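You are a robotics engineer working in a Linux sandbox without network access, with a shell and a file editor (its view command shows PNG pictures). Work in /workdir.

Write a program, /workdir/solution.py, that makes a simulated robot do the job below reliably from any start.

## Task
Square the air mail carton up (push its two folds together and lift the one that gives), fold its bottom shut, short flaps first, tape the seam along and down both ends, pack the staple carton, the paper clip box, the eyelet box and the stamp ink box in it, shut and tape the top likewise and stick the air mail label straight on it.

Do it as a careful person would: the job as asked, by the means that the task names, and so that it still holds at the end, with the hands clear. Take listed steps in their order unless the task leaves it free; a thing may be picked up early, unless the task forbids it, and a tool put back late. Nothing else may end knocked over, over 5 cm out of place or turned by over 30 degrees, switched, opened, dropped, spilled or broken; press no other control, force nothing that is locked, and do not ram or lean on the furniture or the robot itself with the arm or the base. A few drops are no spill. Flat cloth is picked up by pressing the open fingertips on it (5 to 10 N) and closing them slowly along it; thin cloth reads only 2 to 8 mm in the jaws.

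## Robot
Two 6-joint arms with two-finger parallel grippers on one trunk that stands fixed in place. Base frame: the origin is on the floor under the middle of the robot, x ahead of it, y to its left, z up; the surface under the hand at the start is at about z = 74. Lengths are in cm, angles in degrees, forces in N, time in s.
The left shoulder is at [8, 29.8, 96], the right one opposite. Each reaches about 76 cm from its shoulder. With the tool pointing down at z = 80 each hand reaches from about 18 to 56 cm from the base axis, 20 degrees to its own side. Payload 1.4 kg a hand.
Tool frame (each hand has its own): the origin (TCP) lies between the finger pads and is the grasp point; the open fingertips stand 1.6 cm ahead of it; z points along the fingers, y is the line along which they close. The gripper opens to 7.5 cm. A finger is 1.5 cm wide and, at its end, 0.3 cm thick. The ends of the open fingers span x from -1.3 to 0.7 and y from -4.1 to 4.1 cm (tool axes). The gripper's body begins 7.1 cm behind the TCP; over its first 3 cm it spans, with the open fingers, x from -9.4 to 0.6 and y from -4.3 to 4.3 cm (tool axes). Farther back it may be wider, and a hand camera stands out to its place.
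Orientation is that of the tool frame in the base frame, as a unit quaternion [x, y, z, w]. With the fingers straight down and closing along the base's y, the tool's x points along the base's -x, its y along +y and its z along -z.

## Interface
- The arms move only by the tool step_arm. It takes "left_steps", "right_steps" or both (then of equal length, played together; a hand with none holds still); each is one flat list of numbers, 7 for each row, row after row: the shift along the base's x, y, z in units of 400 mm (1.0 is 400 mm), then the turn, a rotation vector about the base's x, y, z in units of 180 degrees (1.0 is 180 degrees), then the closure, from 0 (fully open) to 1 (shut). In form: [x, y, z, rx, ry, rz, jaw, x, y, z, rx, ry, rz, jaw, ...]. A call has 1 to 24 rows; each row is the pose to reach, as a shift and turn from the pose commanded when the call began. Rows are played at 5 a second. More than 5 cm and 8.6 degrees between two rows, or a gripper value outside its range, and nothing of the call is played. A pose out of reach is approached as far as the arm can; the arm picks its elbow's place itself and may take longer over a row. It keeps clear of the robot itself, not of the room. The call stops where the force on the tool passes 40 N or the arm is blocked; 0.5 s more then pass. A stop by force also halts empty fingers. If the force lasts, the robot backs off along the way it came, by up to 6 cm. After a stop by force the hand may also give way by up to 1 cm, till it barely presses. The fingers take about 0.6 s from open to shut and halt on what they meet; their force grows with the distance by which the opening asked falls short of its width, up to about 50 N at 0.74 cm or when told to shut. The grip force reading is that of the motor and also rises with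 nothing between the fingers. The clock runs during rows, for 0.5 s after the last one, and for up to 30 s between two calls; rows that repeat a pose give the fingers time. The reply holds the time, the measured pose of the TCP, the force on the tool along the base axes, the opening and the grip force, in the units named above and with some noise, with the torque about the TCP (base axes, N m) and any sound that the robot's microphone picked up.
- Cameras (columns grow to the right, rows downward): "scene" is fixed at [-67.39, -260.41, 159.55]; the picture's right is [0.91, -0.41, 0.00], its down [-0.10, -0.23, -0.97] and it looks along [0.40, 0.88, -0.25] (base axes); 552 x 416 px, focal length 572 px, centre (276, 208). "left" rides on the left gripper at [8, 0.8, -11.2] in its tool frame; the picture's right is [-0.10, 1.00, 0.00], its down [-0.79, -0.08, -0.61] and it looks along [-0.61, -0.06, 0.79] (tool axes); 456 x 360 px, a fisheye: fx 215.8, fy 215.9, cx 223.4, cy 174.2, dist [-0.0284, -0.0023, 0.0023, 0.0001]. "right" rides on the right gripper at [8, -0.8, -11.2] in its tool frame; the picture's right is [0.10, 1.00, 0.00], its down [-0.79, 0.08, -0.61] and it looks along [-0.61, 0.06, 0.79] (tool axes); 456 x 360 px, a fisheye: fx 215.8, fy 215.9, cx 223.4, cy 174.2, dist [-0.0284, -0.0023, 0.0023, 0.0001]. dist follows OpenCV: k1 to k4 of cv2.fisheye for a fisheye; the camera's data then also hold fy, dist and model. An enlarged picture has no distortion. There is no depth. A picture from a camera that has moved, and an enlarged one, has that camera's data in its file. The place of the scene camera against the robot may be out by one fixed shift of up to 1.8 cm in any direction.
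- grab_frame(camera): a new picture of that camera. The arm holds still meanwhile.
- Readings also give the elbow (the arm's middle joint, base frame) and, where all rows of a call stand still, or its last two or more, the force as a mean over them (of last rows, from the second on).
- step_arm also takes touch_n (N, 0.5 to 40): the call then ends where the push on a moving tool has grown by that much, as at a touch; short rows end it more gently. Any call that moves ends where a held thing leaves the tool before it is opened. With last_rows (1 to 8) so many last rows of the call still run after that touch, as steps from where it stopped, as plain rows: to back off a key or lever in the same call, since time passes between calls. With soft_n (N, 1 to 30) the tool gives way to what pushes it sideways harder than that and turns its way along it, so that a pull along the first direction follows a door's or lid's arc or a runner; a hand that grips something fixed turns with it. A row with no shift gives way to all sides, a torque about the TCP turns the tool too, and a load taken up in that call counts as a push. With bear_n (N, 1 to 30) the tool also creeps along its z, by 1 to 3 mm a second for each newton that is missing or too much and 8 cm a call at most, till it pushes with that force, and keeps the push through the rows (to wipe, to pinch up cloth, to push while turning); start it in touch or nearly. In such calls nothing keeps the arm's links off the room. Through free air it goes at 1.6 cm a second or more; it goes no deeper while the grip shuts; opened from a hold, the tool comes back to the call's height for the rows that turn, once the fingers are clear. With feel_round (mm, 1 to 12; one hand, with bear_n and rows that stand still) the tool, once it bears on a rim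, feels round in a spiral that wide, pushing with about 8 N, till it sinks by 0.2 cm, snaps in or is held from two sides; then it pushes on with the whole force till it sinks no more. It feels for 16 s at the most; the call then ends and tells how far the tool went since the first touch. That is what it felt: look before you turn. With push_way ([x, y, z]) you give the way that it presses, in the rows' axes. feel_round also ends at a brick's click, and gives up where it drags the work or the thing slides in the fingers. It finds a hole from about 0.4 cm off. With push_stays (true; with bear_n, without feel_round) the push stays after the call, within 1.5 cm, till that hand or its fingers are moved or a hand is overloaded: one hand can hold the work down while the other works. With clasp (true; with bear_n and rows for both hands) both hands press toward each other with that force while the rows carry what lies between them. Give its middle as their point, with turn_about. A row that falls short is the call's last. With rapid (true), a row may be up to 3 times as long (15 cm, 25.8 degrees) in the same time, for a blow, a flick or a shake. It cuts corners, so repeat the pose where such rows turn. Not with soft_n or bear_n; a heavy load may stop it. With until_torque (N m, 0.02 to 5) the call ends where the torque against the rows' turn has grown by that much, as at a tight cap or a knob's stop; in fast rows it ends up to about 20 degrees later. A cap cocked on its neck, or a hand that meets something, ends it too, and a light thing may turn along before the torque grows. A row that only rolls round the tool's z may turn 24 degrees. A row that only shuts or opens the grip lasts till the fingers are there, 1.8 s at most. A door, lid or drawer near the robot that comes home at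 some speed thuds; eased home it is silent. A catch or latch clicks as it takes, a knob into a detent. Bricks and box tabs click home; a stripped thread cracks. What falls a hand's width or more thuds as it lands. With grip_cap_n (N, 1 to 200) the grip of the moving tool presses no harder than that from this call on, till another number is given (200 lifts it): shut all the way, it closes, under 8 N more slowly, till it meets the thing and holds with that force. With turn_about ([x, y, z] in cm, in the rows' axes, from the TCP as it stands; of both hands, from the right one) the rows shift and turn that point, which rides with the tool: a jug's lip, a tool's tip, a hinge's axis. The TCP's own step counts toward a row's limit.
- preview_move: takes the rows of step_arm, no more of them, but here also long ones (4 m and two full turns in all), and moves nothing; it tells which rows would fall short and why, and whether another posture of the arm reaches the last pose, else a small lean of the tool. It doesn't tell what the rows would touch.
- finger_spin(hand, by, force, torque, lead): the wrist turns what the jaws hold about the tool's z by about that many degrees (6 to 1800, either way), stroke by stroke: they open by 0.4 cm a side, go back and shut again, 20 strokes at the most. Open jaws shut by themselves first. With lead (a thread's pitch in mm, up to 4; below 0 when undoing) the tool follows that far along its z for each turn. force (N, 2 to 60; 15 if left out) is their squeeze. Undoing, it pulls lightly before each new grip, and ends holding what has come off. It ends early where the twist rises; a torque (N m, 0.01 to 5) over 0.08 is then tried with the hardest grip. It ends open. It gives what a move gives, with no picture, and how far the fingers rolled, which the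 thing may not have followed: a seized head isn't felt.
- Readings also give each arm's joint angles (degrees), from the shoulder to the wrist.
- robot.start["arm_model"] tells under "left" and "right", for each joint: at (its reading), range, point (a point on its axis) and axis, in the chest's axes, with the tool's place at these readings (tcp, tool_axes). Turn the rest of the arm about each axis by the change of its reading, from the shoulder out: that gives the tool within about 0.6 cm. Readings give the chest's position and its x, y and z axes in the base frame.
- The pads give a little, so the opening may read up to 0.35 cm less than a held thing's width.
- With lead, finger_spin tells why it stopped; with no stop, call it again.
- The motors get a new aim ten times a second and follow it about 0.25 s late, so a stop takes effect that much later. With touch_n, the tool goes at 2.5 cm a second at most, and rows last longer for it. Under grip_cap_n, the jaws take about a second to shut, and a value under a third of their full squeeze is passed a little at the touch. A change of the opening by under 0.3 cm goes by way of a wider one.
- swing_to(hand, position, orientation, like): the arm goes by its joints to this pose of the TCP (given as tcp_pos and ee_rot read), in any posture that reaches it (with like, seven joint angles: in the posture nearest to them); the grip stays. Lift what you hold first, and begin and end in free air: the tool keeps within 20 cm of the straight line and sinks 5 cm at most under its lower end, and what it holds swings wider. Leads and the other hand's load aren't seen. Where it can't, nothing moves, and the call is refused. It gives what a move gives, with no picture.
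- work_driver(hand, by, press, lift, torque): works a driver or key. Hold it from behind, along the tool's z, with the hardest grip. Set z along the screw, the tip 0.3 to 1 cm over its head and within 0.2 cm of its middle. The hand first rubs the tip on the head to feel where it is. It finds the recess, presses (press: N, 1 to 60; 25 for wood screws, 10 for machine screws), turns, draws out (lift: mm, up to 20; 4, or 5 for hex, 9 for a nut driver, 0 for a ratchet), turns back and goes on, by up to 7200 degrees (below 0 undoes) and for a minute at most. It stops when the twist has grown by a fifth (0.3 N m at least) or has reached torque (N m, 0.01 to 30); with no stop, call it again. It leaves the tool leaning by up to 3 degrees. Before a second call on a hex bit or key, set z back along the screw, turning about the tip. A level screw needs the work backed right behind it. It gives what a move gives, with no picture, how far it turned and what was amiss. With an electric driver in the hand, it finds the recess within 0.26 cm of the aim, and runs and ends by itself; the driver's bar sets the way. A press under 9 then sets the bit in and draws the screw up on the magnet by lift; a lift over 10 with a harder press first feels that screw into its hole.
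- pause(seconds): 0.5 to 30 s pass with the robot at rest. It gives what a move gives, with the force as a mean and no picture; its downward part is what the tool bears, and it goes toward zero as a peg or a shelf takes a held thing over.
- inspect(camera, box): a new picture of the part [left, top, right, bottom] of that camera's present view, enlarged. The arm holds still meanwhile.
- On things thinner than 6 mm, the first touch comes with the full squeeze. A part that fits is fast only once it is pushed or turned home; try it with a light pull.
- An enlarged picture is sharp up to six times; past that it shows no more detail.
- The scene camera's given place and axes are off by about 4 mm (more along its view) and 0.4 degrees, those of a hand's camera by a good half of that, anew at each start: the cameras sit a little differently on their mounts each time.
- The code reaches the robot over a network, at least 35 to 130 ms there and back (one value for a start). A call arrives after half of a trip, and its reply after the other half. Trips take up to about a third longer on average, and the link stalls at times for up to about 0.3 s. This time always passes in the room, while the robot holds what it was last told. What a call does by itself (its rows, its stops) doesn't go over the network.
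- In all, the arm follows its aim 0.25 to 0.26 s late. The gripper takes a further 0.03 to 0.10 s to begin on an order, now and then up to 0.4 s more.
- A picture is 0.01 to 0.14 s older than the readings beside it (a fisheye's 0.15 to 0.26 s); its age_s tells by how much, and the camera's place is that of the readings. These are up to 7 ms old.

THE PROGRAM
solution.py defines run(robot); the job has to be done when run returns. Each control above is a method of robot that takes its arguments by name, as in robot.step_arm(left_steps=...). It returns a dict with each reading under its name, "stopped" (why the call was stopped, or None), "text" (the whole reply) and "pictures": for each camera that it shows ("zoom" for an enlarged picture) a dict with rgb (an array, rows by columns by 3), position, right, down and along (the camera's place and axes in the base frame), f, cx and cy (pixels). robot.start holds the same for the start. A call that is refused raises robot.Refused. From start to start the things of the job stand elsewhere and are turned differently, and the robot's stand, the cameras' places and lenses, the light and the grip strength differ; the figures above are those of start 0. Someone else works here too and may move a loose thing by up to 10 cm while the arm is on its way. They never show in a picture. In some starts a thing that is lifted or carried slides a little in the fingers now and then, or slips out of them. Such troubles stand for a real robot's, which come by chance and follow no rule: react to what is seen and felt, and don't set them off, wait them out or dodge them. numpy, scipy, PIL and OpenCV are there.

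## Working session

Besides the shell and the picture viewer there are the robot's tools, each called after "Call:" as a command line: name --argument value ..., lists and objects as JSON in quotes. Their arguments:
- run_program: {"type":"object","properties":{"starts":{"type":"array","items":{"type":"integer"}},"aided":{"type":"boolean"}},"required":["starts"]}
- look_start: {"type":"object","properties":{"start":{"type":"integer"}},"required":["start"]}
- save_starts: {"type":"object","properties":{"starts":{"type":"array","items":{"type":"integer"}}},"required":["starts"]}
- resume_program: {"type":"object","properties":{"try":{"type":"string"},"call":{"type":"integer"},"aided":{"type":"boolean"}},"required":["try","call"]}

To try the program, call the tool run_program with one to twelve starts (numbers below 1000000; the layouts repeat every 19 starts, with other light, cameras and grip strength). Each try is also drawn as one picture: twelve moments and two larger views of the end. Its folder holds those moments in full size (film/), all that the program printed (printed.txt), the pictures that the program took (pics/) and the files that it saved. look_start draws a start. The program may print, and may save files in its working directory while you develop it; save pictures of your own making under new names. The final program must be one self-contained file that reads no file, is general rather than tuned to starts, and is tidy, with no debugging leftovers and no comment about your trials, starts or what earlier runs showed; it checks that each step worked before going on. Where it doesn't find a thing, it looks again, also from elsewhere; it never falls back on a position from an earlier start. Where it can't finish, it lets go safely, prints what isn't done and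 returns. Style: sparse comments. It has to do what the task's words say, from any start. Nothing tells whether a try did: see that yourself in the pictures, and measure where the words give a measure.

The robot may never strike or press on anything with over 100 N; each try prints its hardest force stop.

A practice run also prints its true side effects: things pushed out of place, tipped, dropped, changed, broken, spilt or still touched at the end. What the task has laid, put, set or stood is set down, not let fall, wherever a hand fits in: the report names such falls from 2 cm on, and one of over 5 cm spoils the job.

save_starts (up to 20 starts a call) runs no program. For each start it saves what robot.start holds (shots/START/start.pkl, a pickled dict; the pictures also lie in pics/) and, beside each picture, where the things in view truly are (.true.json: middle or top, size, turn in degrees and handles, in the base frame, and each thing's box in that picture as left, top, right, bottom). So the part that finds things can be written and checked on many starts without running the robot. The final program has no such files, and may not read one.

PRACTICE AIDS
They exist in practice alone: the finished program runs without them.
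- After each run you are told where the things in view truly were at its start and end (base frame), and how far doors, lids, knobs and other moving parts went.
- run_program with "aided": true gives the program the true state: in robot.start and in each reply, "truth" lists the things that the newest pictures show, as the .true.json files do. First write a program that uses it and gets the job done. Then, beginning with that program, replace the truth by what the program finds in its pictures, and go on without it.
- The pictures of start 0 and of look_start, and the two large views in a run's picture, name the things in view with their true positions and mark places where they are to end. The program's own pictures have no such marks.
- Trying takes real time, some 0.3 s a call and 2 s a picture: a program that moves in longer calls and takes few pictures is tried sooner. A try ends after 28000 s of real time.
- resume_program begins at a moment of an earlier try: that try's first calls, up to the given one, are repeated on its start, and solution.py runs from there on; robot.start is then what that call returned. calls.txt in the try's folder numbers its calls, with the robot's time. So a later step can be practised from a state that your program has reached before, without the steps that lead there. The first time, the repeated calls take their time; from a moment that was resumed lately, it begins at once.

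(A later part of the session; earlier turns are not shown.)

Call:
run_program --starts '[59,60,62,64,65,67,68,69,70,71,72,74]' --aided true

```text
start 59: the program ran to its end; ended at 1103 s after 567 calls; force stops 0; side effects: none; picture: runs/048_start59/film.png
truly, at the start (base frame, cm): air mail carton middle [46.5, 9.7, 74.2], turned -44.0 degrees; staple carton middle [38.7, 27.3, 75.5], turned 158.0 degrees; air mail carton inside top [43.3, 6.5, 81.3], turned -44.0 degrees; paper clip box middle [44.6, 41.4, 75.2], turned 88.0 degrees; eyelet box middle [53.0, 29.4, 75.4], turned -172.0 degrees; stamp ink box middle [67.6, 33.5, 75.7], turned 0.0 degrees; air mail label middle [49.5, -43.1, 81.5], turned -82.0 degrees; air mail carton left bottom flap middle [38.2, 6.2, 74.8], turned to 0.0 degrees (shut 90.0, open 0.0); air mail carton front bottom flap middle [40.4, 3.5, 74.2], turned to 0.0 degrees (shut 90.0, open 0.0); air mail carton back bottom flap middle [50.4, -6.3, 75.1], turned to 0.0 degrees (shut 90.0, open 0.0); air mail carton left wall middle [43.9, 12.1, 74.8], turned to 2.0 degrees (shut 90.0, open 0.0); air mail carton right bottom flap middle [53.2, -8.5, 74.4], turned to -0.0 degrees (shut 90.0, open 0.0); air mail carton back wall middle [56.4, -0.1, 75.1], turned to 178.0 degrees (shut 90.0, open 0.0); air mail carton left top flap middle [49.7, 18.0, 74.8], turned to 0.0 degrees (shut 90.0, open 0.0); blue tape gun middle [53.4, -24.6, 76.9], turned 11.0 degrees; air mail carton front top flap middle [52.5, 15.8, 74.2], turned to 0.0 degrees (shut 90.0, open 0.0)
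truly, at the end (base frame, cm): air mail carton middle [50.1, 0.5, 79.2], turned -103.0 degrees; air mail label middle [46.0, 1.8, 84.5], turned -19.0 degrees; label feeder middle [52.1, -42.8, 77.7], turned -82.0 degrees; air mail carton left top flap middle [44.7, 8.7, 83.9], turned to 89.9 degrees (shut 90.0, open 0.0); air mail carton left wall middle [45.4, 12.2, 79.2], turned to 87.4 degrees (shut 90.0, open 0.0); air mail carton right wall middle [40.7, -8.6, 79.2], turned to 87.4 degrees (shut 90.0, open 0.0); air mail carton right top flap middle [41.3, -5.1, 83.9], turned to 90.7 degrees (shut 90.0, open 0.0); blue tape gun middle [53.6, -24.3, 76.9], turned 11.0 degrees; air mail carton back top flap middle [39.4, 2.3, 84.3], turned to 89.9 degrees (shut 90.0, open 0.0); air mail carton back wall middle [36.0, 3.1, 79.2], turned to 92.6 degrees (shut 90.0, open 0.0); air mail carton front top flap middle [46.6, 1.3, 84.3], turned to 90.3 degrees (shut 90.0, open 0.0); air mail carton right bottom flap middle [41.3, -5.1, 74.5], turned to 89.7 degrees (shut 90.0, open 0.0); air mail carton back bottom flap middle [39.4, 2.3, 74.2], turned to 90.0 degrees (shut 90.0, open 0.0)
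truly, parts that move: air mail carton left bottom flap turns from 90 (shut) to 0 (open) degrees: 0 at the start, 0 to 150.3 on the way, 89.7 at the end; air mail carton front bottom flap turns from 90 (shut) to 0 (open) degrees: 0 at the start, 0 to 90.4 on the way, 90 at the end; air mail carton back bottom flap turns from 90 (shut) to 0 (open) degrees: 0 at the start, 0 to 90.4 on the way, 90 at the end; air mail carton left wall turns from 90 (shut) to 0 (open) degrees: 2 at the start, 2 to 135 on the way, 87.4 at the end; air mail carton right bottom flap turns from 90 (shut) to 0 (open) degrees: -0 at the start, -0 to 155.2 on the way, 89.7 at the end; air mail carton back wall turns from 90 (shut) to 0 (open) degrees: 178 at the start, 45 to 178 on the way, 92.6 at the end; air mail carton left top flap turns from 90 (shut) to 0 (open) degrees: 0 at the start, 0 to 143.7 on the way, 89.9 at the end; air mail carton front top flap turns from 90 (shut) to 0 (open) degrees: 0 at the start, -0.6 to 90.4 on the way, 90.3 at the end

start 60: the program ran to its end; ended at 321 s after 180 calls; force stops 0; side effects: ac gun is still touched; picture: runs/048_start60/film.png
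truly, at the start (base frame, cm): staple carton middle [55.9, 44.6, 75.5], turned -71.0 degrees; air mail carton inside top [51.3, 5.8, 81.3], turned -138.0 degrees; paper clip box middle [34.8, 41.2, 75.2], turned -31.0 degrees; eyelet box middle [31.6, 26.9, 75.4], turned 94.0 degrees; stamp ink box middle [63.4, 28.2, 75.7], turned -180.0 degrees; air mail label middle [58.5, -50.0, 81.5], turned -90.0 degrees; air mail carton right bottom flap middle [35.7, -3.0, 74.4], turned to -0.0 degrees (shut 90.0, open 0.0); air mail carton back bottom flap middle [38.1, -0.4, 75.1], turned to 0.0 degrees (shut 90.0, open 0.0); air mail carton right wall middle [41.2, -9.2, 74.4], turned to 2.0 degrees (shut 90.0, open 0.0); air mail carton back wall middle [43.8, -6.9, 75.1], turned to 178.0 degrees (shut 90.0, open 0.0); air mail carton front bottom flap middle [48.5, 8.9, 74.2], turned to 0.0 degrees (shut 90.0, open 0.0); air mail carton left bottom flap middle [51.4, 10.9, 74.8], turned to 0.0 degrees (shut 90.0, open 0.0); air mail carton right top flap middle [46.7, -15.3, 74.4], turned to -0.0 degrees (shut 90.0, open 0.0); air mail carton back top flap middle [49.6, -13.3, 75.1], turned to 0.0 degrees (shut 90.0, open 0.0); air mail carton left wall middle [56.9, 4.8, 74.8], turned to 2.0 degrees (shut 90.0, open 0.0); air mail carton front top flap middle [60.0, -4.0, 74.2], turned to 0.0 degrees (shut 90.0, open 0.0)
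truly, at the end (base frame, cm): air mail carton middle [37.5, -4.4, 86.1], turned -37.0 degrees; staple carton middle [31.5, 30.5, 75.5], turned -178.0 degrees; paper clip box middle [34.8, 41.2, 75.2], turned -31.0 degrees; eyelet box middle [45.8, 34.7, 75.4], turned 7.0 degrees; stamp ink box middle [43.4, 48.7, 75.7], turned -153.0 degrees; air mail label middle [58.5, -50.0, 81.5], turned -90.0 degrees; blue tape gun middle [57.7, -8.8, 110.2], turned -24.0 degrees; air mail carton right bottom flap middle [47.8, -3.0, 90.9], turned to 89.3 degrees (shut 90.0, open 0.0); air mail carton back bottom flap middle [44.9, 4.4, 93.4], turned to 52.5 degrees (shut 90.0, open 0.0); air mail carton front bottom flap middle [39.1, -2.2, 93.5], turned to 50.4 degrees (shut 90.0, open 0.0); air mail carton left wall middle [33.5, 7.6, 86.1], turned to 87.3 degrees (shut 90.0, open 0.0); air mail carton left bottom flap middle [36.2, 5.3, 90.7], turned to 91.8 degrees (shut 90.0, open 0.0); air mail carton right wall middle [50.6, -5.3, 86.1], turned to 87.3 degrees (shut 90.0, open 0.0); air mail carton left top flap middle [33.5, 7.6, 77.9], turned to 0.0 degrees (shut 90.0, open 0.0); air mail carton back wall middle [46.6, 6.7, 86.1], turned to 92.7 degrees (shut 90.0, open 0.0); air mail carton right top flap middle [50.6, -5.3, 77.9], turned to -0.0 degrees (shut 90.0, open 0.0)
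truly, parts that move: air mail carton right bottom flap turns from 90 (shut) to 0 (open) degrees: -0 at the start, -0 to 147.9 on the way, 89.3 at the end; air mail carton back bottom flap turns from 90 (shut) to 0 (open) degrees: 0 at the start, 0 to 90.1 on the way, 52.5 at the end; air mail carton right wall turns from 90 (shut) to 0 (open) degrees: 2 at the start, 2 to 135 on the way, 87.3 at the end; air mail carton back wall turns from 90 (shut) to 0 (open) degrees: 178 at the start, 45 to 178 on the way, 92.7 at the end; air mail carton front bottom flap turns from 90 (shut) to 0 (open) degrees: 0 at the start, 0 to 87.3 on the way, 50.4 at the end; air mail carton left bottom flap turns from 90 (shut) to 0 (open) degrees: 0 at the start, 0 to 152.2 on the way, 91.8 at the end; air mail carton right top flap turns from 90 (shut) to 0 (open) degrees: -0 at the start, -0 to -0 on the way, -0 at the end; air mail carton back top flap turns from 90 (shut) to 0 (open) degrees: 0 at the start, 0 to 8.1 on the way, 1.2 at the end

start 62: the program ran to its end; ended at 858 s after 436 calls; force stops 1, the hardest at 42 N; side effects: none; picture: runs/048_start62/film.png
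truly, at the start (base frame, cm): air mail carton middle [35.2, 8.9, 74.2], turned -31.0 degrees; staple carton middle [46.1, 36.9, 75.5], turned 96.0 degrees; air mail carton inside top [32.9, 5.1, 81.3], turned -31.0 degrees; paper clip box middle [24.1, 38.2, 75.2], turned -6.0 degrees; eyelet box middle [47.2, 23.6, 75.4], turned 83.0 degrees; stamp ink box middle [37.8, 45.5, 75.7], turned -73.0 degrees; air mail label middle [57.9, -26.3, 81.5], turned -107.0 degrees; air mail carton left bottom flap middle [27.9, 3.7, 74.8], turned to 0.0 degrees (shut 90.0, open 0.0); air mail carton front bottom flap middle [30.7, 1.5, 74.2], turned to 0.0 degrees (shut 90.0, open 0.0); air mail carton left wall middle [32.2, 10.7, 74.8], turned to 2.0 degrees (shut 90.0, open 0.0); air mail carton back bottom flap middle [42.6, -5.8, 75.1], turned to 0.0 degrees (shut 90.0, open 0.0); air mail carton back wall middle [47.1, 1.6, 75.1], turned to 178.0 degrees (shut 90.0, open 0.0); air mail carton left top flap middle [36.5, 17.7, 74.8], turned to 0.0 degrees (shut 90.0, open 0.0); blue tape gun middle [35.0, -21.8, 76.9], turned 26.0 degrees; air mail carton front top flap middle [39.7, 16.2, 74.2], turned to 0.0 degrees (shut 90.0, open 0.0); air mail carton back top flap middle [51.6, 8.9, 75.1], turned to 0.0 degrees (shut 90.0, open 0.0)
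truly, at the end (base frame, cm): air mail carton middle [51.6, -4.9, 79.2], turned -132.0 degrees; stamp ink box middle [46.5, 3.2, 76.4], turned 50.0 degrees; air mail label middle [57.9, -26.3, 81.5], turned -107.0 degrees; air mail carton back top flap middle [40.6, 4.4, 87.9], turned to -0.4 degrees (shut 90.0, open 0.0); air mail carton right top flap middle [41.2, -5.6, 85.0], turned to 71.9 degrees (shut 90.0, open 0.0); air mail carton right wall middle [39.0, -8.2, 79.2], turned to 87.8 degrees (shut 90.0, open 0.0); air mail carton back wall middle [40.6, 4.3, 79.2], turned to 92.2 degrees (shut 90.0, open 0.0); blue tape gun middle [34.4, -40.8, 76.9], turned 43.0 degrees; air mail carton front top flap middle [51.6, -4.8, 87.9], turned to 1.9 degrees (shut 90.0, open 0.0); air mail carton left top flap middle [51.3, 5.3, 85.8], turned to 58.9 degrees (shut 90.0, open 0.0); air mail carton right bottom flap middle [41.3, -5.5, 74.5], turned to 89.7 degrees (shut 90.0, open 0.0); air mail carton left wall middle [53.3, 7.7, 79.2], turned to 87.8 degrees (shut 90.0, open 0.0); air mail carton back bottom flap middle [43.3, 2.0, 74.2], turned to 90.0 degrees (shut 90.0, open 0.0); air mail carton front bottom flap middle [49.0, -2.5, 74.2], turned to 90.0 degrees (shut 90.0, open 0.0); label feeder middle [60.4, -27.0, 77.7], turned -107.0 degrees
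truly, parts that move: air mail carton left bottom flap turns from 90 (shut) to 0 (open) degrees: 0 at the start, 0 to 152.8 on the way, 89.7 at the end; air mail carton front bottom flap turns from 90 (shut) to 0 (open) degrees: 0 at the start, 0 to 90.4 on the way, 90 at the end; air mail carton left wall turns from 90 (shut) to 0 (open) degrees: 2 at the start, 2 to 135 on the way, 87.8 at the end; air mail carton back bottom flap turns from 90 (shut) to 0 (open) degrees: 0 at the start, 0 to 90.4 on the way, 90 at the end; air mail carton back wall turns from 90 (shut) to 0 (open) degrees: 178 at the start, 45 to 178 on the way, 92.2 at the end; air mail carton left top flap turns from 90 (shut) to 0 (open) degrees: 0 at the start, -0.3 to 143.7 on the way, 58.9 at the end; air mail carton front top flap turns from 90 (shut) to 0 (open) degrees: 0 at the start, -0.7 to 4.5 on the way, 1.9 at the end; air mail carton back top flap turns from 90 (shut) to 0 (open) degrees: 0 at the start, -1.7 to 10 on the way, -0.4 at the end

start 64: the program ran to its end; ended at 865 s after 463 calls; force stops 0; side effects: none; picture: runs/048_start64/film.png
truly, at the start (base frame, cm): air mail carton middle [30.6, 7.4, 74.2], turned -72.0 degrees; staple carton middle [29.7, 23.6, 75.5], turned -3.0 degrees; air mail carton inside top [26.4, 6.0, 81.3], turned -72.0 degrees; paper clip box middle [55.7, 38.8, 75.2], turned 129.0 degrees; eyelet box middle [45.7, 25.7, 75.4], turned 149.0 degrees; stamp ink box middle [43.5, 36.2, 75.7], turned -28.0 degrees; air mail label middle [58.0, -39.7, 81.5], turned -103.0 degrees; air mail carton back bottom flap middle [26.8, -8.5, 75.1], turned to 0.0 degrees (shut 90.0, open 0.0); air mail carton back wall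 middle [35.0, -5.8, 75.1], turned to 178.0 degrees (shut 90.0, open 0.0); air mail carton front bottom flap middle [22.4, 4.7, 74.2], turned to 0.0 degrees (shut 90.0, open 0.0); air mail carton left bottom flap middle [21.7, 8.2, 74.8], turned to 0.0 degrees (shut 90.0, open 0.0); air mail carton left wall middle [29.5, 10.8, 74.8], turned to 2.0 degrees (shut 90.0, open 0.0); air mail carton back top flap middle [43.2, -3.1, 75.1], turned to 0.0 degrees (shut 90.0, open 0.0); air mail carton front top flap middle [38.8, 10.1, 74.2], turned to 0.0 degrees (shut 90.0, open 0.0); air mail carton left top flap middle [37.4, 13.4, 74.8], turned to 0.0 degrees (shut 90.0, open 0.0); blue tape gun middle [34.3, -27.3, 76.9], turned 12.0 degrees
truly, at the end (base frame, cm): air mail carton middle [49.6, -0.2, 79.2], turned -112.0 degrees; air mail label middle [45.3, 1.6, 84.5], turned -22.0 degrees; blue tape gun middle [34.3, -27.4, 76.9], turned 12.0 degrees; air mail carton left top flap middle [45.6, 8.8, 83.9], turned to 90.0 degrees (shut 90.0, open 0.0); air mail carton right wall middle [38.7, -7.6, 79.2], turned to 87.5 degrees (shut 90.0, open 0.0); air mail carton left wall middle [46.8, 12.2, 79.2], turned to 87.5 degrees (shut 90.0, open 0.0); air mail carton right top flap middle [40.0, -4.3, 83.8], turned to 92.1 degrees (shut 90.0, open 0.0); air mail carton back top flap middle [39.3, 3.4, 84.3], turned to 90.0 degrees (shut 90.0, open 0.0); air mail carton back wall middle [36.0, 4.7, 79.2], turned to 92.5 degrees (shut 90.0, open 0.0); label feeder middle [60.5, -40.3, 77.7], turned -103.0 degrees; air mail carton front top flap middle [46.3, 1.2, 84.3], turned to 90.3 degrees (shut 90.0, open 0.0)
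truly, parts that move: air mail carton back bottom flap turns from 90 (shut) to 0 (open) degrees: 0 at the start, 0 to 90.4 on the way, 90 at the end; air mail carton back wall turns from 90 (shut) to 0 (open) degrees: 178 at the start, 45 to 178 on the way, 92.5 at the end; air mail carton front bottom flap turns from 90 (shut) to 0 (open) degrees: 0 at the start, 0 to 90.4 on the way, 90 at the end; air mail carton left bottom flap turns from 90 (shut) to 0 (open) degrees: 0 at the start, 0 to 150.3 on the way, 89.7 at the end; air mail carton left wall turns from 90 (shut) to 0 (open) degrees: 2 at the start, 2 to 135 on the way, 87.5 at the end; air mail carton back top flap turns from 90 (shut) to 0 (open) degrees: 0 at the start, 0 to 90.4 on the way, 90 at the end; air mail carton front top flap turns from 90 (shut) to 0 (open) degrees: 0 at the start, -0.5 to 90.4 on the way, 90.3 at the end; air mail carton left top flap turns from 90 (shut) to 0 (open) degrees: 0 at the start, -0.7 to 143.7 on the way, 90 at the end

start 65: the program ran to its end; ended at 877 s after 447 calls; force stops 0; side effects: none; picture: runs/048_start65/film.png
truly, at the start (base frame, cm): air mail carton middle [43.6, 17.7, 74.2], turned -72.0 degrees; staple carton middle [42.9, 44.7, 75.5], turned -176.0 degrees; air mail carton inside top [39.4, 16.3, 81.3], turned -72.0 degrees; paper clip box middle [58.4, 34.5, 75.2], turned 3.0 degrees; eyelet box middle [62.9, 20.1, 75.4], turned 20.0 degrees; stamp ink box middle [28.3, 36.3, 75.7], turned 120.0 degrees; air mail label middle [65.6, -40.5, 81.5], turned -56.0 degrees; air mail carton back bottom flap middle [39.9, 1.7, 75.1], turned to 0.0 degrees (shut 90.0, open 0.0); air mail carton right bottom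 flap middle [41.4, -1.5, 74.4], turned to -0.0 degrees (shut 90.0, open 0.0); air mail carton front bottom flap middle [35.4, 14.9, 74.2], turned to 0.0 degrees (shut 90.0, open 0.0); air mail carton back wall middle [48.1, 4.4, 75.1], turned to 178.0 degrees (shut 90.0, open 0.0); air mail carton left bottom flap middle [34.7, 18.4, 74.8], turned to 0.0 degrees (shut 90.0, open 0.0); air mail carton right wall middle [49.2, 1.0, 74.4], turned to 2.0 degrees (shut 90.0, open 0.0); air mail carton left wall middle [42.5, 21.0, 74.8], turned to 2.0 degrees (shut 90.0, open 0.0); air mail carton back top flap middle [56.3, 7.1, 75.1], turned to 0.0 degrees (shut 90.0, open 0.0); air mail carton right top flap middle [57.0, 3.7, 74.4], turned to -0.0 degrees (shut 90.0, open 0.0)
truly, at the end (base frame, cm): air mail carton middle [50.0, 0.3, 79.2], turned -102.0 degrees; air mail label middle [45.6, 1.3, 84.5], turned -12.0 degrees; blue tape gun middle [42.1, -29.5, 76.9], turned -1.0 degrees; air mail carton left top flap middle [44.6, 8.5, 83.9], turned to 89.9 degrees (shut 90.0, open 0.0); air mail carton left wall middle [45.2, 12.0, 79.2], turned to 87.4 degrees (shut 90.0, open 0.0); air mail carton right wall middle [40.6, -8.9, 79.2], turned to 87.4 degrees (shut 90.0, open 0.0); air mail carton right top flap middle [41.3, -5.4, 83.9], turned to 90.2 degrees (shut 90.0, open 0.0); air mail carton back top flap middle [39.3, 2.0, 84.3], turned to 89.9 degrees (shut 90.0, open 0.0); air mail carton back wall middle [35.8, 2.8, 79.2], turned to 92.6 degrees (shut 90.0, open 0.0); air mail carton front top flap middle [46.5, 1.1, 84.3], turned to 90.3 degrees (shut 90.0, open 0.0); air mail carton back bottom flap middle [39.3, 2.0, 74.2], turned to 90.0 degrees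 (shut 90.0, open 0.0); label feeder middle [67.7, -39.1, 77.7], turned -56.0 degrees
truly, parts that move: air mail carton back bottom flap turns from 90 (shut) to 0 (open) degrees: 0 at the start, 0 to 90.4 on the way, 90 at the end; air mail carton right bottom flap turns from 90 (shut) to 0 (open) degrees: -0 at the start, -0 to 153 on the way, 89.7 at the end; air mail carton front bottom flap turns from 90 (shut) to 0 (open) degrees: 0 at the start, 0 to 90.4 on the way, 90 at the end; air mail carton back wall turns from 90 (shut) to 0 (open) degrees: 178 at the start, 45 to 178 on the way, 92.6 at the end; air mail carton left bottom flap turns from 90 (shut) to 0 (open) degrees: 0 at the start, 0 to 151.2 on the way, 89.7 at the end; air mail carton right wall turns from 90 (shut) to 0 (open) degrees: 2 at the start, 2 to 135 on the way, 87.4 at the end; air mail carton left wall turns from 90 (shut) to 0 (open) degrees: 2 at the start, 2 to 135 on the way, 87.4 at the end; air mail carton back top flap turns from 90 (shut) to 0 (open) degrees: 0 at the start, 0 to 90.4 on the way, 89.9 at the end

start 67: the program ran to its end; ended at 878 s after 468 calls; force stops 0; side effects: none; picture: runs/048_start67/film.png
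truly, at the start (base frame, cm): staple carton middle [39.1, 47.4, 75.5], turned 79.0 degrees; air mail carton inside top [44.2, 8.7, 81.3], turned -88.0 degrees; paper clip box middle [68.4, 43.1, 75.2], turned 77.0 degrees; eyelet box middle [53.2, 24.2, 75.4], turned 16.0 degrees; stamp ink box middle [54.7, 52.5, 75.7], turned -79.0 degrees; air mail label middle [63.5, -40.0, 81.5], turned -90.0 degrees; air mail carton back bottom flap middle [40.6, -5.4, 75.1], turned to 0.0 degrees (shut 90.0, open 0.0); air mail carton right bottom flap middle [41.1, -8.9, 74.4], turned to -0.0 degrees (shut 90.0, open 0.0); air mail carton front bottom flap middle [40.1, 8.6, 74.2], turned to 0.0 degrees (shut 90.0, open 0.0); air mail carton left bottom flap middle [40.3, 12.1, 74.8], turned to 0.0 degrees (shut 90.0, open 0.0); air mail carton back wall middle [49.2, -5.1, 75.1], turned to 178.0 degrees (shut 90.0, open 0.0); air mail carton right wall middle [49.3, -8.6, 74.4], turned to 2.0 degrees (shut 90.0, open 0.0); air mail carton left wall middle [48.6, 12.4, 74.8], turned to 2.0 degrees (shut 90.0, open 0.0); air mail carton left top flap middle [56.8, 12.7, 74.8], turned to 0.0 degrees (shut 90.0, open 0.0); air mail carton back top flap middle [57.8, -4.8, 75.1], turned to 0.0 degrees (shut 90.0, open 0.0); blue tape gun middle [49.9, -26.6, 76.9], turned 10.0 degrees
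truly, at the end (base frame, cm): air mail carton middle [51.0, 0.5, 79.2], turned -103.0 degrees; air mail label middle [46.6, 1.3, 84.5], turned -16.0 degrees; blue tape gun middle [50.1, -26.5, 76.9], turned 10.0 degrees; air mail carton left top flap middle [45.6, 8.6, 83.9], turned to 89.9 degrees (shut 90.0, open 0.0); air mail carton left wall middle [46.2, 12.2, 79.2], turned to 87.4 degrees (shut 90.0, open 0.0); air mail carton right wall middle [41.6, -8.7, 79.2], turned to 87.4 degrees (shut 90.0, open 0.0); air mail carton right top flap middle [42.3, -5.2, 83.9], turned to 90.1 degrees (shut 90.0, open 0.0); air mail carton back top flap middle [40.4, 2.2, 84.3], turned to 89.9 degrees (shut 90.0, open 0.0); air mail carton back wall middle [36.9, 3.0, 79.2], turned to 92.6 degrees (shut 90.0, open 0.0); air mail carton front top flap middle [47.5, 1.2, 84.3], turned to 90.3 degrees (shut 90.0, open 0.0); air mail carton right bottom flap middle [42.2, -5.2, 74.5], turned to 89.7 degrees (shut 90.0, open 0.0); label feeder middle [66.1, -40.0, 77.7], turned -90.0 degrees; air mail carton back bottom flap middle [40.3, 2.2, 74.2], turned to 90.0 degrees (shut 90.0, open 0.0)
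truly, parts that move: air mail carton back bottom flap turns from 90 (shut) to 0 (open) degrees: 0 at the start, 0 to 90.4 on the way, 90 at the end; air mail carton right bottom flap turns from 90 (shut) to 0 (open) degrees: -0 at the start, -0 to 150.6 on the way, 89.7 at the end; air mail carton front bottom flap turns from 90 (shut) to 0 (open) degrees: 0 at the start, 0 to 90.4 on the way, 90 at the end; air mail carton left bottom flap turns from 90 (shut) to 0 (open) degrees: 0 at the start, 0 to 152.5 on the way, 89.7 at the end; air mail carton back wall turns from 90 (shut) to 0 (open) degrees: 178 at the start, 45 to 178 on the way, 92.6 at the end; air mail carton right wall turns from 90 (shut) to 0 (open) degrees: 2 at the start, 2 to 135 on the way, 87.4 at the end; air mail carton left wall turns from 90 (shut) to 0 (open) degrees: 2 at the start, 2 to 135 on the way, 87.4 at the end; air mail carton left top flap turns from 90 (shut) to 0 (open) degrees: 0 at the start, 0 to 143.6 on the way, 89.9 at the end

start 68: the program ran to its end; ended at 883 s after 469 calls; force stops 0; side effects: none; picture: runs/048_start68/film.png
truly, at the start (base frame, cm): air mail carton middle [30.0, 2.0, 74.2], turned -90.0 degrees; staple carton middle [47.4, 2.3, 75.5], turned -126.0 degrees; air mail carton inside top [25.5, 2.0, 81.3], turned -90.0 degrees; paper clip box middle [47.0, 25.0, 75.2], turned -135.0 degrees; eyelet box middle [40.4, 40.7, 75.4], turned -15.0 degrees; stamp ink box middle [51.2, 14.0, 75.7], turned 94.0 degrees; air mail label middle [43.5, -50.0, 81.5], turned -90.0 degrees; air mail carton back wall middle [30.0, -12.0, 75.1], turned to 178.0 degrees (shut 90.0, open 0.0); air mail carton back bottom flap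 middle [21.4, -12.0, 75.1], turned to 0.0 degrees (shut 90.0, open 0.0); air mail carton left top flap middle [38.2, 5.5, 74.8], turned to 0.0 degrees (shut 90.0, open 0.0); air mail carton left wall middle [30.0, 5.5, 74.8], turned to 2.0 degrees (shut 90.0, open 0.0); air mail carton right wall middle [30.0, -15.5, 74.4], turned to 2.0 degrees (shut 90.0, open 0.0); air mail carton right bottom flap middle [21.8, -15.5, 74.4], turned to -0.0 degrees (shut 90.0, open 0.0); air mail carton front bottom flap middle [21.4, 2.0, 74.2], turned to 0.0 degrees (shut 90.0, open 0.0); air mail carton back top flap middle [38.6, -12.0, 75.1], turned to 0.0 degrees (shut 90.0, open 0.0); air mail carton left bottom flap middle [21.8, 5.5, 74.8], turned to 0.0 degrees (shut 90.0, open 0.0)
truly, at the end (base frame, cm): air mail carton middle [50.2, 0.7, 79.2], turned -103.0 degrees; air mail label middle [45.5, 1.4, 84.5], turned -13.0 degrees; blue tape gun middle [30.1, -36.9, 76.9], turned 9.0 degrees; label feeder middle [46.1, -50.0, 77.7], turned -90.0 degrees; air mail carton left top flap middle [44.8, 8.8, 83.8], turned to 92.2 degrees (shut 90.0, open 0.0); air mail carton left wall middle [45.4, 12.3, 79.2], turned to 87.3 degrees (shut 90.0, open 0.0); air mail carton right wall middle [40.8, -8.5, 79.2], turned to 87.3 degrees (shut 90.0, open 0.0); air mail carton right top flap middle [41.4, -5.0, 83.8], turned to 92.0 degrees (shut 90.0, open 0.0); air mail carton back top flap middle [39.5, 2.4, 84.3], turned to 90.0 degrees (shut 90.0, open 0.0); air mail carton back wall middle [36.1, 3.1, 79.2], turned to 92.7 degrees (shut 90.0, open 0.0); air mail carton front top flap middle [46.7, 1.4, 84.3], turned to 90.3 degrees (shut 90.0, open 0.0); air mail carton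 right bottom flap middle [41.4, -5.0, 74.5], turned to 89.7 degrees (shut 90.0, open 0.0); air mail carton back bottom flap middle [39.5, 2.4, 74.2], turned to 90.0 degrees (shut 90.0, open 0.0)
truly, parts that move: air mail carton back wall turns from 90 (shut) to 0 (open) degrees: 178 at the start, 45 to 178 on the way, 92.7 at the end; air mail carton back bottom flap turns from 90 (shut) to 0 (open) degrees: 0 at the start, 0 to 90.4 on the way, 90 at the end; air mail carton left top flap turns from 90 (shut) to 0 (open) degrees: 0 at the start, -0.7 to 152.9 on the way, 92.2 at the end; air mail carton left wall turns from 90 (shut) to 0 (open) degrees: 2 at the start, 2 to 135 on the way, 87.3 at the end; air mail carton right wall turns from 90 (shut) to 0 (open) degrees: 2 at the start, 2 to 135 on the way, 87.3 at the end; air mail carton right bottom flap turns from 90 (shut) to 0 (open) degrees: -0 at the start, -0 to 153.6 on the way, 89.7 at the end; air mail carton front bottom flap turns from 90 (shut) to 0 (open) degrees: 0 at the start, 0 to 90.4 on the way, 90 at the end; air mail carton back top flap turns from 90 (shut) to 0 (open) degrees: 0 at the start, 0 to 90.4 on the way, 90 at the end

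start 69: the program ran to its end; ended at 710 s after 385 calls; force stops 1, the hardest at 41 N; side effects: none; picture: runs/048_start69/film.png
truly, at the start (base frame, cm): staple carton middle [25.3, 45.2, 75.5], turned 171.0 degrees; air mail carton inside top [35.5, 12.0, 81.3], turned -90.0 degrees; paper clip box middle [31.0, 32.6, 75.2], turned -9.0 degrees; eyelet box middle [39.8, 26.4, 75.4], turned 95.0 degrees; stamp ink box middle [58.0, 14.7, 75.7], turned -166.0 degrees; air mail label middle [53.5, -40.0, 81.5], turned -90.0 degrees; air mail carton left bottom flap middle [31.8, 15.5, 74.8], turned to 0.0 degrees (shut 90.0, open 0.0); air mail carton left wall middle [40.0, 15.5, 74.8], turned to 2.0 degrees (shut 90.0, open 0.0); air mail carton front bottom flap middle [31.4, 12.0, 74.2], turned to 0.0 degrees (shut 90.0, open 0.0); blue tape gun middle [39.9, -26.6, 76.9], turned 10.0 degrees; air mail carton left top flap middle [48.2, 15.5, 74.8], turned to 0.0 degrees (shut 90.0, open 0.0); label feeder middle [56.1, -40.0, 77.7], turned -90.0 degrees; air mail carton back bottom flap middle [31.4, -2.0, 75.1], turned to 0.0 degrees (shut 90.0, open 0.0); air mail carton back wall middle [40.0, -2.0, 75.1], turned to 178.0 degrees (shut 90.0, open 0.0); air mail carton right bottom flap middle [31.8, -5.5, 74.4], turned to -0.0 degrees (shut 90.0, open 0.0); air mail carton right wall middle [40.0, -5.5, 74.4], turned to 2.0 degrees (shut 90.0, open 0.0)
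truly, at the end (base frame, cm): air mail carton middle [50.1, 1.4, 79.2], turned -104.0 degrees; eyelet box middle [45.4, -5.2, 76.1], turned -104.0 degrees; stamp ink box middle [39.9, 5.3, 76.3], turned 96.0 degrees; air mail label middle [53.5, -40.0, 81.5], turned -90.0 degrees; blue tape gun middle [33.0, -42.9, 76.9], turned 48.0 degrees; air mail carton left top flap middle [45.7, 13.2, 87.5], turned to 1.1 degrees (shut 90.0, open 0.0); air mail carton right top flap middle [40.4, -7.4, 87.5], turned to 1.1 degrees (shut 90.0, open 0.0); air mail carton back top flap middle [36.2, 4.3, 87.9], turned to 3.7 degrees (shut 90.0, open 0.0); air mail carton left wall middle [45.7, 13.3, 79.2], turned to 87.2 degrees (shut 90.0, open 0.0); air mail carton right wall middle [40.4, -7.4, 79.2], turned to 87.2 degrees (shut 90.0, open 0.0); air mail carton back wall middle [36.0, 4.4, 79.2], turned to 92.8 degrees (shut 90.0, open 0.0); label feeder middle [56.1, -40.0, 77.7], turned -90.0 degrees; air mail carton front top flap middle [50.3, 1.4, 87.9], turned to -2.6 degrees (shut 90.0, open 0.0); air mail carton right bottom flap middle [41.1, -4.0, 74.5], turned to 89.8 degrees (shut 90.0, open 0.0); air mail carton back bottom flap middle [39.5, 3.5, 74.2], turned to 90.1 degrees (shut 90.0, open 0.0); air mail carton front bottom flap middle [46.6, 2.3, 74.2], turned to 90.1 degrees (shut 90.0, open 0.0)
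truly, parts that move: air mail carton left bottom flap turns from 90 (shut) to 0 (open) degrees: 0 at the start, 0 to 149.9 on the way, 89.8 at the end; air mail carton left wall turns from 90 (shut) to 0 (open) degrees: 2 at the start, 2 to 135 on the way, 87.2 at the end; air mail carton front bottom flap turns from 90 (shut) to 0 (open) degrees: 0 at the start, 0 to 90.4 on the way, 90.1 at the end; air mail carton left top flap turns from 90 (shut) to 0 (open) degrees: 0 at the start, -0.7 to 2.7 on the way, 1.1 at the end; air mail carton back bottom flap turns from 90 (shut) to 0 (open) degrees: 0 at the start, 0 to 90.4 on the way, 90.1 at the end; air mail carton back wall turns from 90 (shut) to 0 (open) degrees: 178 at the start, 45 to 178 on the way, 92.8 at the end; air mail carton right bottom flap turns from 90 (shut) to 0 (open) degrees: -0 at the start, -0 to 151.3 on the way, 89.8 at the end; air mail carton right wall turns from 90 (shut) to 0 (open) degrees: 2 at the start, 2 to 135 on the way, 87.2 at the end

start 70: the program ran to its end; ended at 876 s after 454 calls; force stops 0; side effects: none; picture: runs/048_start70/film.png
truly, at the start (base frame, cm): staple carton middle [24.4, 31.7, 75.5], turned 136.0 degrees; air mail carton inside top [34.6, 13.9, 81.3], turned -129.0 degrees; paper clip box middle [43.9, 41.5, 75.2], turned 27.0 degrees; eyelet box middle [41.8, 29.4, 75.4], turned -91.0 degrees; stamp ink box middle [54.7, 22.1, 75.7], turned 177.0 degrees; air mail label middle [56.9, -44.9, 81.5], turned -74.0 degrees; air mail carton back wall middle [29.2, 0.2, 75.1], turned to 178.0 degrees (shut 90.0, open 0.0); air mail carton right wall middle [26.9, -2.5, 74.4], turned to 2.0 degrees (shut 90.0, open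 0.0); air mail carton right top flap middle [33.3, -7.7, 74.4], turned to -0.0 degrees (shut 90.0, open 0.0); air mail carton back top flap middle [35.8, -5.3, 75.1], turned to 0.0 degrees (shut 90.0, open 0.0); air mail carton back bottom flap middle [22.5, 5.7, 75.1], turned to 0.0 degrees (shut 90.0, open 0.0); air mail carton left bottom flap middle [33.9, 19.0, 74.8], turned to 0.0 degrees (shut 90.0, open 0.0); air mail carton front top flap middle [44.7, 5.5, 74.2], turned to 0.0 degrees (shut 90.0, open 0.0); air mail carton front bottom flap middle [31.4, 16.5, 74.2], turned to 0.0 degrees (shut 90.0, open 0.0); air mail carton left wall middle [40.3, 13.7, 74.8], turned to 2.0 degrees (shut 90.0, open 0.0); air mail carton left top flap middle [46.6, 8.5, 74.8], turned to 0.0 degrees (shut 90.0, open 0.0)
truly, at the end (base frame, cm): air mail carton middle [50.0, 0.4, 79.2], turned -102.0 degrees; air mail label middle [45.2, 1.3, 84.5], turned -12.0 degrees; blue tape gun middle [35.0, -40.1, 76.9], turned -1.0 degrees; air mail carton left top flap middle [44.5, 8.6, 83.9], turned to 90.0 degrees (shut 90.0, open 0.0); air mail carton left wall middle [45.2, 12.1, 79.2], turned to 87.7 degrees (shut 90.0, open 0.0); air mail carton right wall middle [40.6, -8.8, 79.2], turned to 87.7 degrees (shut 90.0, open 0.0); air mail carton right top flap middle [41.3, -5.2, 83.9], turned to 90.6 degrees (shut 90.0, open 0.0); air mail carton back top flap middle [39.3, 2.2, 84.3], turned to 89.9 degrees (shut 90.0, open 0.0); label feeder middle [59.4, -44.2, 77.7], turned -74.0 degrees; air mail carton back wall middle [35.8, 2.9, 79.2], turned to 92.3 degrees (shut 90.0, open 0.0); air mail carton front top flap middle [46.5, 1.2, 84.3], turned to 90.3 degrees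 (shut 90.0, open 0.0); air mail carton right bottom flap middle [41.3, -5.2, 74.5], turned to 89.7 degrees (shut 90.0, open 0.0); air mail carton back bottom flap middle [39.3, 2.2, 74.2], turned to 90.0 degrees (shut 90.0, open 0.0)
truly, parts that move: air mail carton back wall turns from 90 (shut) to 0 (open) degrees: 178 at the start, 45 to 178 on the way, 92.3 at the end; air mail carton right wall turns from 90 (shut) to 0 (open) degrees: 2 at the start, 2 to 135 on the way, 87.7 at the end; air mail carton right top flap turns from 90 (shut) to 0 (open) degrees: -0 at the start, -2.5 to 150.5 on the way, 90.6 at the end; air mail carton back top flap turns from 90 (shut) to 0 (open) degrees: 0 at the start, 0 to 90.4 on the way, 89.9 at the end; air mail carton back bottom flap turns from 90 (shut) to 0 (open) degrees: 0 at the start, 0 to 90.4 on the way, 90 at the end; air mail carton left bottom flap turns from 90 (shut) to 0 (open) degrees: 0 at the start, 0 to 152.7 on the way, 89.7 at the end; air mail carton front top flap turns from 90 (shut) to 0 (open) degrees: 0 at the start, -1.1 to 90.4 on the way, 90.3 at the end; air mail carton front bottom flap turns from 90 (shut) to 0 (open) degrees: 0 at the start, 0 to 90.4 on the way, 90 at the end

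start 71: the program ran to its end; ended at 880 s after 478 calls; force stops 0; side effects: none; picture: runs/048_start71/film.png
truly, at the start (base frame, cm): air mail carton middle [40.5, 12.9, 74.2], turned 9.0 degrees; staple carton middle [40.3, 33.8, 75.5], turned 138.0 degrees; air mail carton inside top [41.2, 8.5, 81.3], turned 9.0 degrees; paper clip box middle [47.9, 49.9, 75.2], turned -19.0 degrees; eyelet box middle [57.3, 40.4, 75.4], turned 151.0 degrees; stamp ink box middle [68.6, 34.4, 75.7], turned -130.0 degrees; air mail label middle [69.7, -32.7, 81.5], turned -111.0 degrees; air mail carton left top flap middle [35.7, 20.5, 74.8], turned to 0.0 degrees (shut 90.0, open 0.0); air mail carton left bottom flap middle [38.3, 4.2, 74.8], turned to 0.0 degrees (shut 90.0, open 0.0); air mail carton front top flap middle [39.1, 21.5, 74.2], turned to 0.0 degrees (shut 90.0, open 0.0); air mail carton front bottom flap middle [41.8, 4.4, 74.2], turned to 0.0 degrees (shut 90.0, open 0.0); air mail carton left wall middle [37.0, 12.4, 74.8], turned to 2.0 degrees (shut 90.0, open 0.0); air mail carton back top flap middle [52.9, 23.6, 75.1], turned to 0.0 degrees (shut 90.0, open 0.0); blue tape gun middle [47.0, -25.4, 76.9], turned 3.0 degrees; air mail carton back wall middle [54.3, 15.1, 75.1], turned to 178.0 degrees (shut 90.0, open 0.0); air mail carton back bottom flap middle [55.6, 6.6, 75.1], turned to 0.0 degrees (shut 90.0, open 0.0)
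truly, at the end (base frame, cm): air mail carton middle [50.2, 0.4, 79.2], turned -102.0 degrees; air mail label middle [46.8, 1.0, 84.5], turned -13.0 degrees; blue tape gun middle [47.3, -25.3, 76.9], turned 3.0 degrees; air mail carton left top flap middle [44.8, 8.6, 83.9], turned to 89.9 degrees (shut 90.0, open 0.0); air mail carton left wall middle [45.4, 12.1, 79.2], turned to 87.4 degrees (shut 90.0, open 0.0); air mail carton right wall middle [40.8, -8.8, 79.2], turned to 87.4 degrees (shut 90.0, open 0.0); air mail carton right top flap middle [41.5, -5.2, 83.9], turned to 90.6 degrees (shut 90.0, open 0.0); air mail carton back top flap middle [39.5, 2.2, 84.3], turned to 89.9 degrees (shut 90.0, open 0.0); air mail carton back wall middle [36.1, 2.9, 79.2], turned to 92.6 degrees (shut 90.0, open 0.0); air mail carton right bottom flap middle [41.5, -5.2, 74.5], turned to 89.7 degrees (shut 90.0, open 0.0); air mail carton front top flap middle [46.7, 1.2, 84.3], turned to 90.3 degrees (shut 90.0, open 0.0); air mail carton back bottom flap middle [39.5, 2.2, 74.2], turned to 90.0 degrees (shut 90.0, open 0.0)
truly, parts that move: air mail carton left top flap turns from 90 (shut) to 0 (open) degrees: 0 at the start, 0 to 143.7 on the way, 89.9 at the end; air mail carton left bottom flap turns from 90 (shut) to 0 (open) degrees: 0 at the start, 0 to 152.7 on the way, 89.7 at the end; air mail carton front top flap turns from 90 (shut) to 0 (open) degrees: 0 at the start, -1.2 to 90.4 on the way, 90.3 at the end; air mail carton front bottom flap turns from 90 (shut) to 0 (open) degrees: 0 at the start, 0 to 90.4 on the way, 90 at the end; air mail carton left wall turns from 90 (shut) to 0 (open) degrees: 2 at the start, 2 to 135 on the way, 87.4 at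 the end; air mail carton back top flap turns from 90 (shut) to 0 (open) degrees: 0 at the start, 0 to 90.4 on the way, 89.9 at the end; air mail carton back wall turns from 90 (shut) to 0 (open) degrees: 178 at the start, 45 to 178 on the way, 92.6 at the end; air mail carton back bottom flap turns from 90 (shut) to 0 (open) degrees: 0 at the start, 0 to 90.4 on the way, 90 at the end

start 72: the program ran to its end; ended at 846 s after 463 calls; force stops 0; side effects: none; picture: runs/048_start72/film.png
truly, at the start (base frame, cm): air mail carton middle [36.2, 4.0, 74.2], turned -61.0 degrees; staple carton middle [55.2, 34.6, 75.5], turned 37.0 degrees; air mail carton inside top [32.3, 1.8, 81.3], turned -61.0 degrees; paper clip box middle [24.0, 30.7, 75.2], turned 117.0 degrees; eyelet box middle [34.9, 25.6, 75.4], turned -20.0 degrees; stamp ink box middle [41.9, 40.2, 75.7], turned 157.0 degrees; air mail label middle [41.8, -48.8, 81.5], turned -113.0 degrees; air mail carton front bottom flap middle [28.7, -0.2, 74.2], turned to 0.0 degrees (shut 90.0, open 0.0); air mail carton left bottom flap middle [27.3, 3.1, 74.8], turned to 0.0 degrees (shut 90.0, open 0.0); air mail carton back bottom flap middle [35.5, -12.4, 75.1], turned to 0.0 degrees (shut 90.0, open 0.0); air mail carton left wall middle [34.5, 7.1, 74.8], turned to 2.0 degrees (shut 90.0, open 0.0); air mail carton right bottom flap middle [37.5, -15.3, 74.4], turned to -0.0 degrees (shut 90.0, open 0.0); air mail carton left top flap middle [41.7, 11.1, 74.8], turned to 0.0 degrees (shut 90.0, open 0.0); air mail carton back wall middle [43.0, -8.2, 75.1], turned to 178.0 degrees (shut 90.0, open 0.0); air mail carton right wall middle [44.8, -11.3, 74.4], turned to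 2.0 degrees (shut 90.0, open 0.0); air mail carton front top flap middle [43.7, 8.2, 74.2], turned to 0.0 degrees (shut 90.0, open 0.0)
truly, at the end (base frame, cm): air mail carton middle [50.2, -0.9, 79.2], turned -112.0 degrees; air mail label middle [41.9, -48.9, 81.5], turned -113.0 degrees; blue tape gun middle [25.7, -44.8, 76.9], turned 49.0 degrees; air mail carton right wall middle [39.4, -8.3, 79.2], turned to 87.3 degrees (shut 90.0, open 0.0); air mail carton left top flap middle [46.3, 8.1, 83.9], turned to 90.0 degrees (shut 90.0, open 0.0); label feeder middle [44.3, -49.9, 77.7], turned -113.0 degrees; air mail carton right top flap middle [40.6, -5.0, 83.9], turned to 90.8 degrees (shut 90.0, open 0.0); air mail carton left wall middle [47.5, 11.4, 79.2], turned to 87.3 degrees (shut 90.0, open 0.0); air mail carton back top flap middle [40.0, 2.6, 84.3], turned to 89.9 degrees (shut 90.0, open 0.0); air mail carton back wall middle [36.7, 4.0, 79.2], turned to 92.7 degrees (shut 90.0, open 0.0); air mail carton right bottom flap middle [40.6, -5.0, 74.5], turned to 89.7 degrees (shut 90.0, open 0.0); air mail carton front top flap middle [46.9, 0.5, 84.3], turned to 90.3 degrees (shut 90.0, open 0.0); air mail carton back bottom flap middle [40.0, 2.6, 74.2], turned to 90.0 degrees (shut 90.0, open 0.0)
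truly, parts that move: air mail carton front bottom flap turns from 90 (shut) to 0 (open) degrees: 0 at the start, 0 to 90.4 on the way, 90 at the end; air mail carton left bottom flap turns from 90 (shut) to 0 (open) degrees: 0 at the start, 0 to 152.8 on the way, 89.7 at the end; air mail carton back bottom flap turns from 90 (shut) to 0 (open) degrees: 0 at the start, 0 to 90.4 on the way, 90 at the end; air mail carton left wall turns from 90 (shut) to 0 (open) degrees: 2 at the start, 2 to 135 on the way, 87.3 at the end; air mail carton right bottom flap turns from 90 (shut) to 0 (open) degrees: -0 at the start, -0 to 151.7 on the way, 89.7 at the end; air mail carton left top flap turns from 90 (shut) to 0 (open) degrees: 0 at the start, -0.2 to 143.7 on the way, 90 at the end; air mail carton back wall turns from 90 (shut) to 0 (open) degrees: 178 at the start, 45 to 178 on the way, 92.7 at the end; air mail carton right wall turns from 90 (shut) to 0 (open) degrees: 2 at the start, 2 to 135 on the way, 87.3 at the end

start 74: the program ran to its end; ended at 1144 s after 619 calls; force stops 1, the hardest at 41 N; side effects: none; picture: runs/048_start74/film.png
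truly, at the start (base frame, cm): staple carton middle [30.2, 15.8, 75.5], turned 84.0 degrees; air mail carton inside top [48.5, -4.1, 81.3], turned 158.0 degrees; paper clip box middle [55.6, 34.3, 75.2], turned -170.0 degrees; eyelet box middle [42.1, 14.7, 75.4], turned -106.0 degrees; stamp ink box middle [38.2, 28.8, 75.7], turned -50.0 degrees; air mail label middle [52.9, -48.7, 81.5], turned -59.0 degrees; air mail carton back top flap middle [30.6, -10.9, 75.1], turned to 0.0 degrees (shut 90.0, open 0.0); air mail carton front top flap middle [43.5, -16.3, 74.2], turned to 0.0 degrees (shut 90.0, open 0.0); blue tape gun middle [38.9, -30.4, 76.9], turned 4.0 degrees; air mail carton left top flap middle [46.9, -17.2, 74.8], turned to 0.0 degrees (shut 90.0, open 0.0); air mail carton right top flap middle [27.5, -9.2, 74.4], turned to -0.0 degrees (shut 90.0, open 0.0); air mail carton back wall middle [33.9, -3.0, 75.1], turned to 178.0 degrees (shut 90.0, open 0.0); air mail carton left wall middle [50.1, -9.6, 74.8], turned to 2.0 degrees (shut 90.0, open 0.0); air mail carton right wall middle [30.6, -1.6, 74.4], turned to 2.0 degrees (shut 90.0, open 0.0); air mail carton back bottom flap middle [37.1, 5.0, 75.1], turned to 0.0 degrees (shut 90.0, open 0.0); air mail carton front bottom flap middle [50.1, -0.3, 74.2], turned to 0.0 degrees (shut 90.0, open 0.0)
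truly, at the end (base frame, cm): air mail carton middle [50.1, 0.7, 79.2], turned -102.0 degrees; air mail label middle [46.6, 1.4, 84.5], turned -15.0 degrees; blue tape gun middle [38.4, -29.8, 76.9], turned 3.0 degrees; air mail carton left top flap middle [44.5, 8.9, 83.9], turned to 89.9 degrees (shut 90.0, open 0.0); air mail carton left wall middle [45.1, 12.4, 79.2], turned to 88.3 degrees (shut 90.0, open 0.0); air mail carton right wall middle [40.8, -8.5, 79.2], turned to 88.3 degrees (shut 90.0, open 0.0); air mail carton right top flap middle [41.4, -5.0, 83.9], turned to 90.8 degrees (shut 90.0, open 0.0); label feeder middle [55.1, -47.4, 77.7], turned -59.0 degrees; air mail carton back top flap middle [39.4, 2.5, 84.3], turned to 90.0 degrees (shut 90.0, open 0.0); air mail carton back wall middle [35.9, 3.2, 79.2], turned to 91.7 degrees (shut 90.0, open 0.0); air mail carton right bottom flap middle [41.4, -5.0, 74.5], turned to 89.7 degrees (shut 90.0, open 0.0); air mail carton front top flap middle [46.6, 1.4, 84.3], turned to 90.3 degrees (shut 90.0, open 0.0); air mail carton back bottom flap middle [39.4, 2.5, 74.2], turned to 90.0 degrees (shut 90.0, open 0.0)
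truly, parts that move: air mail carton back top flap turns from 90 (shut) to 0 (open) degrees: 0 at the start, 0 to 90.4 on the way, 90 at the end; air mail carton front top flap turns from 90 (shut) to 0 (open) degrees: 0 at the start, -1.1 to 90.4 on the way, 90.3 at the end; air mail carton left top flap turns from 90 (shut) to 0 (open) degrees: 0 at the start, 0 to 141 on the way, 89.9 at the end; air mail carton right top flap turns from 90 (shut) to 0 (open) degrees: -0 at the start, -1.6 to 150.9 on the way, 90.8 at the end; air mail carton back wall turns from 90 (shut) to 0 (open) degrees: 178 at the start, 45 to 178 on the way, 91.7 at the end; air mail carton left wall turns from 90 (shut) to 0 (open) degrees: 2 at the start, 2 to 135 on the way, 88.3 at the end; air mail carton right wall turns from 90 (shut) to 0 (open) degrees: 2 at the start, 2 to 135 on the way, 88.3 at the end; air mail carton back bottom flap turns from 90 (shut) to 0 (open) degrees: 0 at the start, 0 to 90.4 on the way, 90 at the end
```

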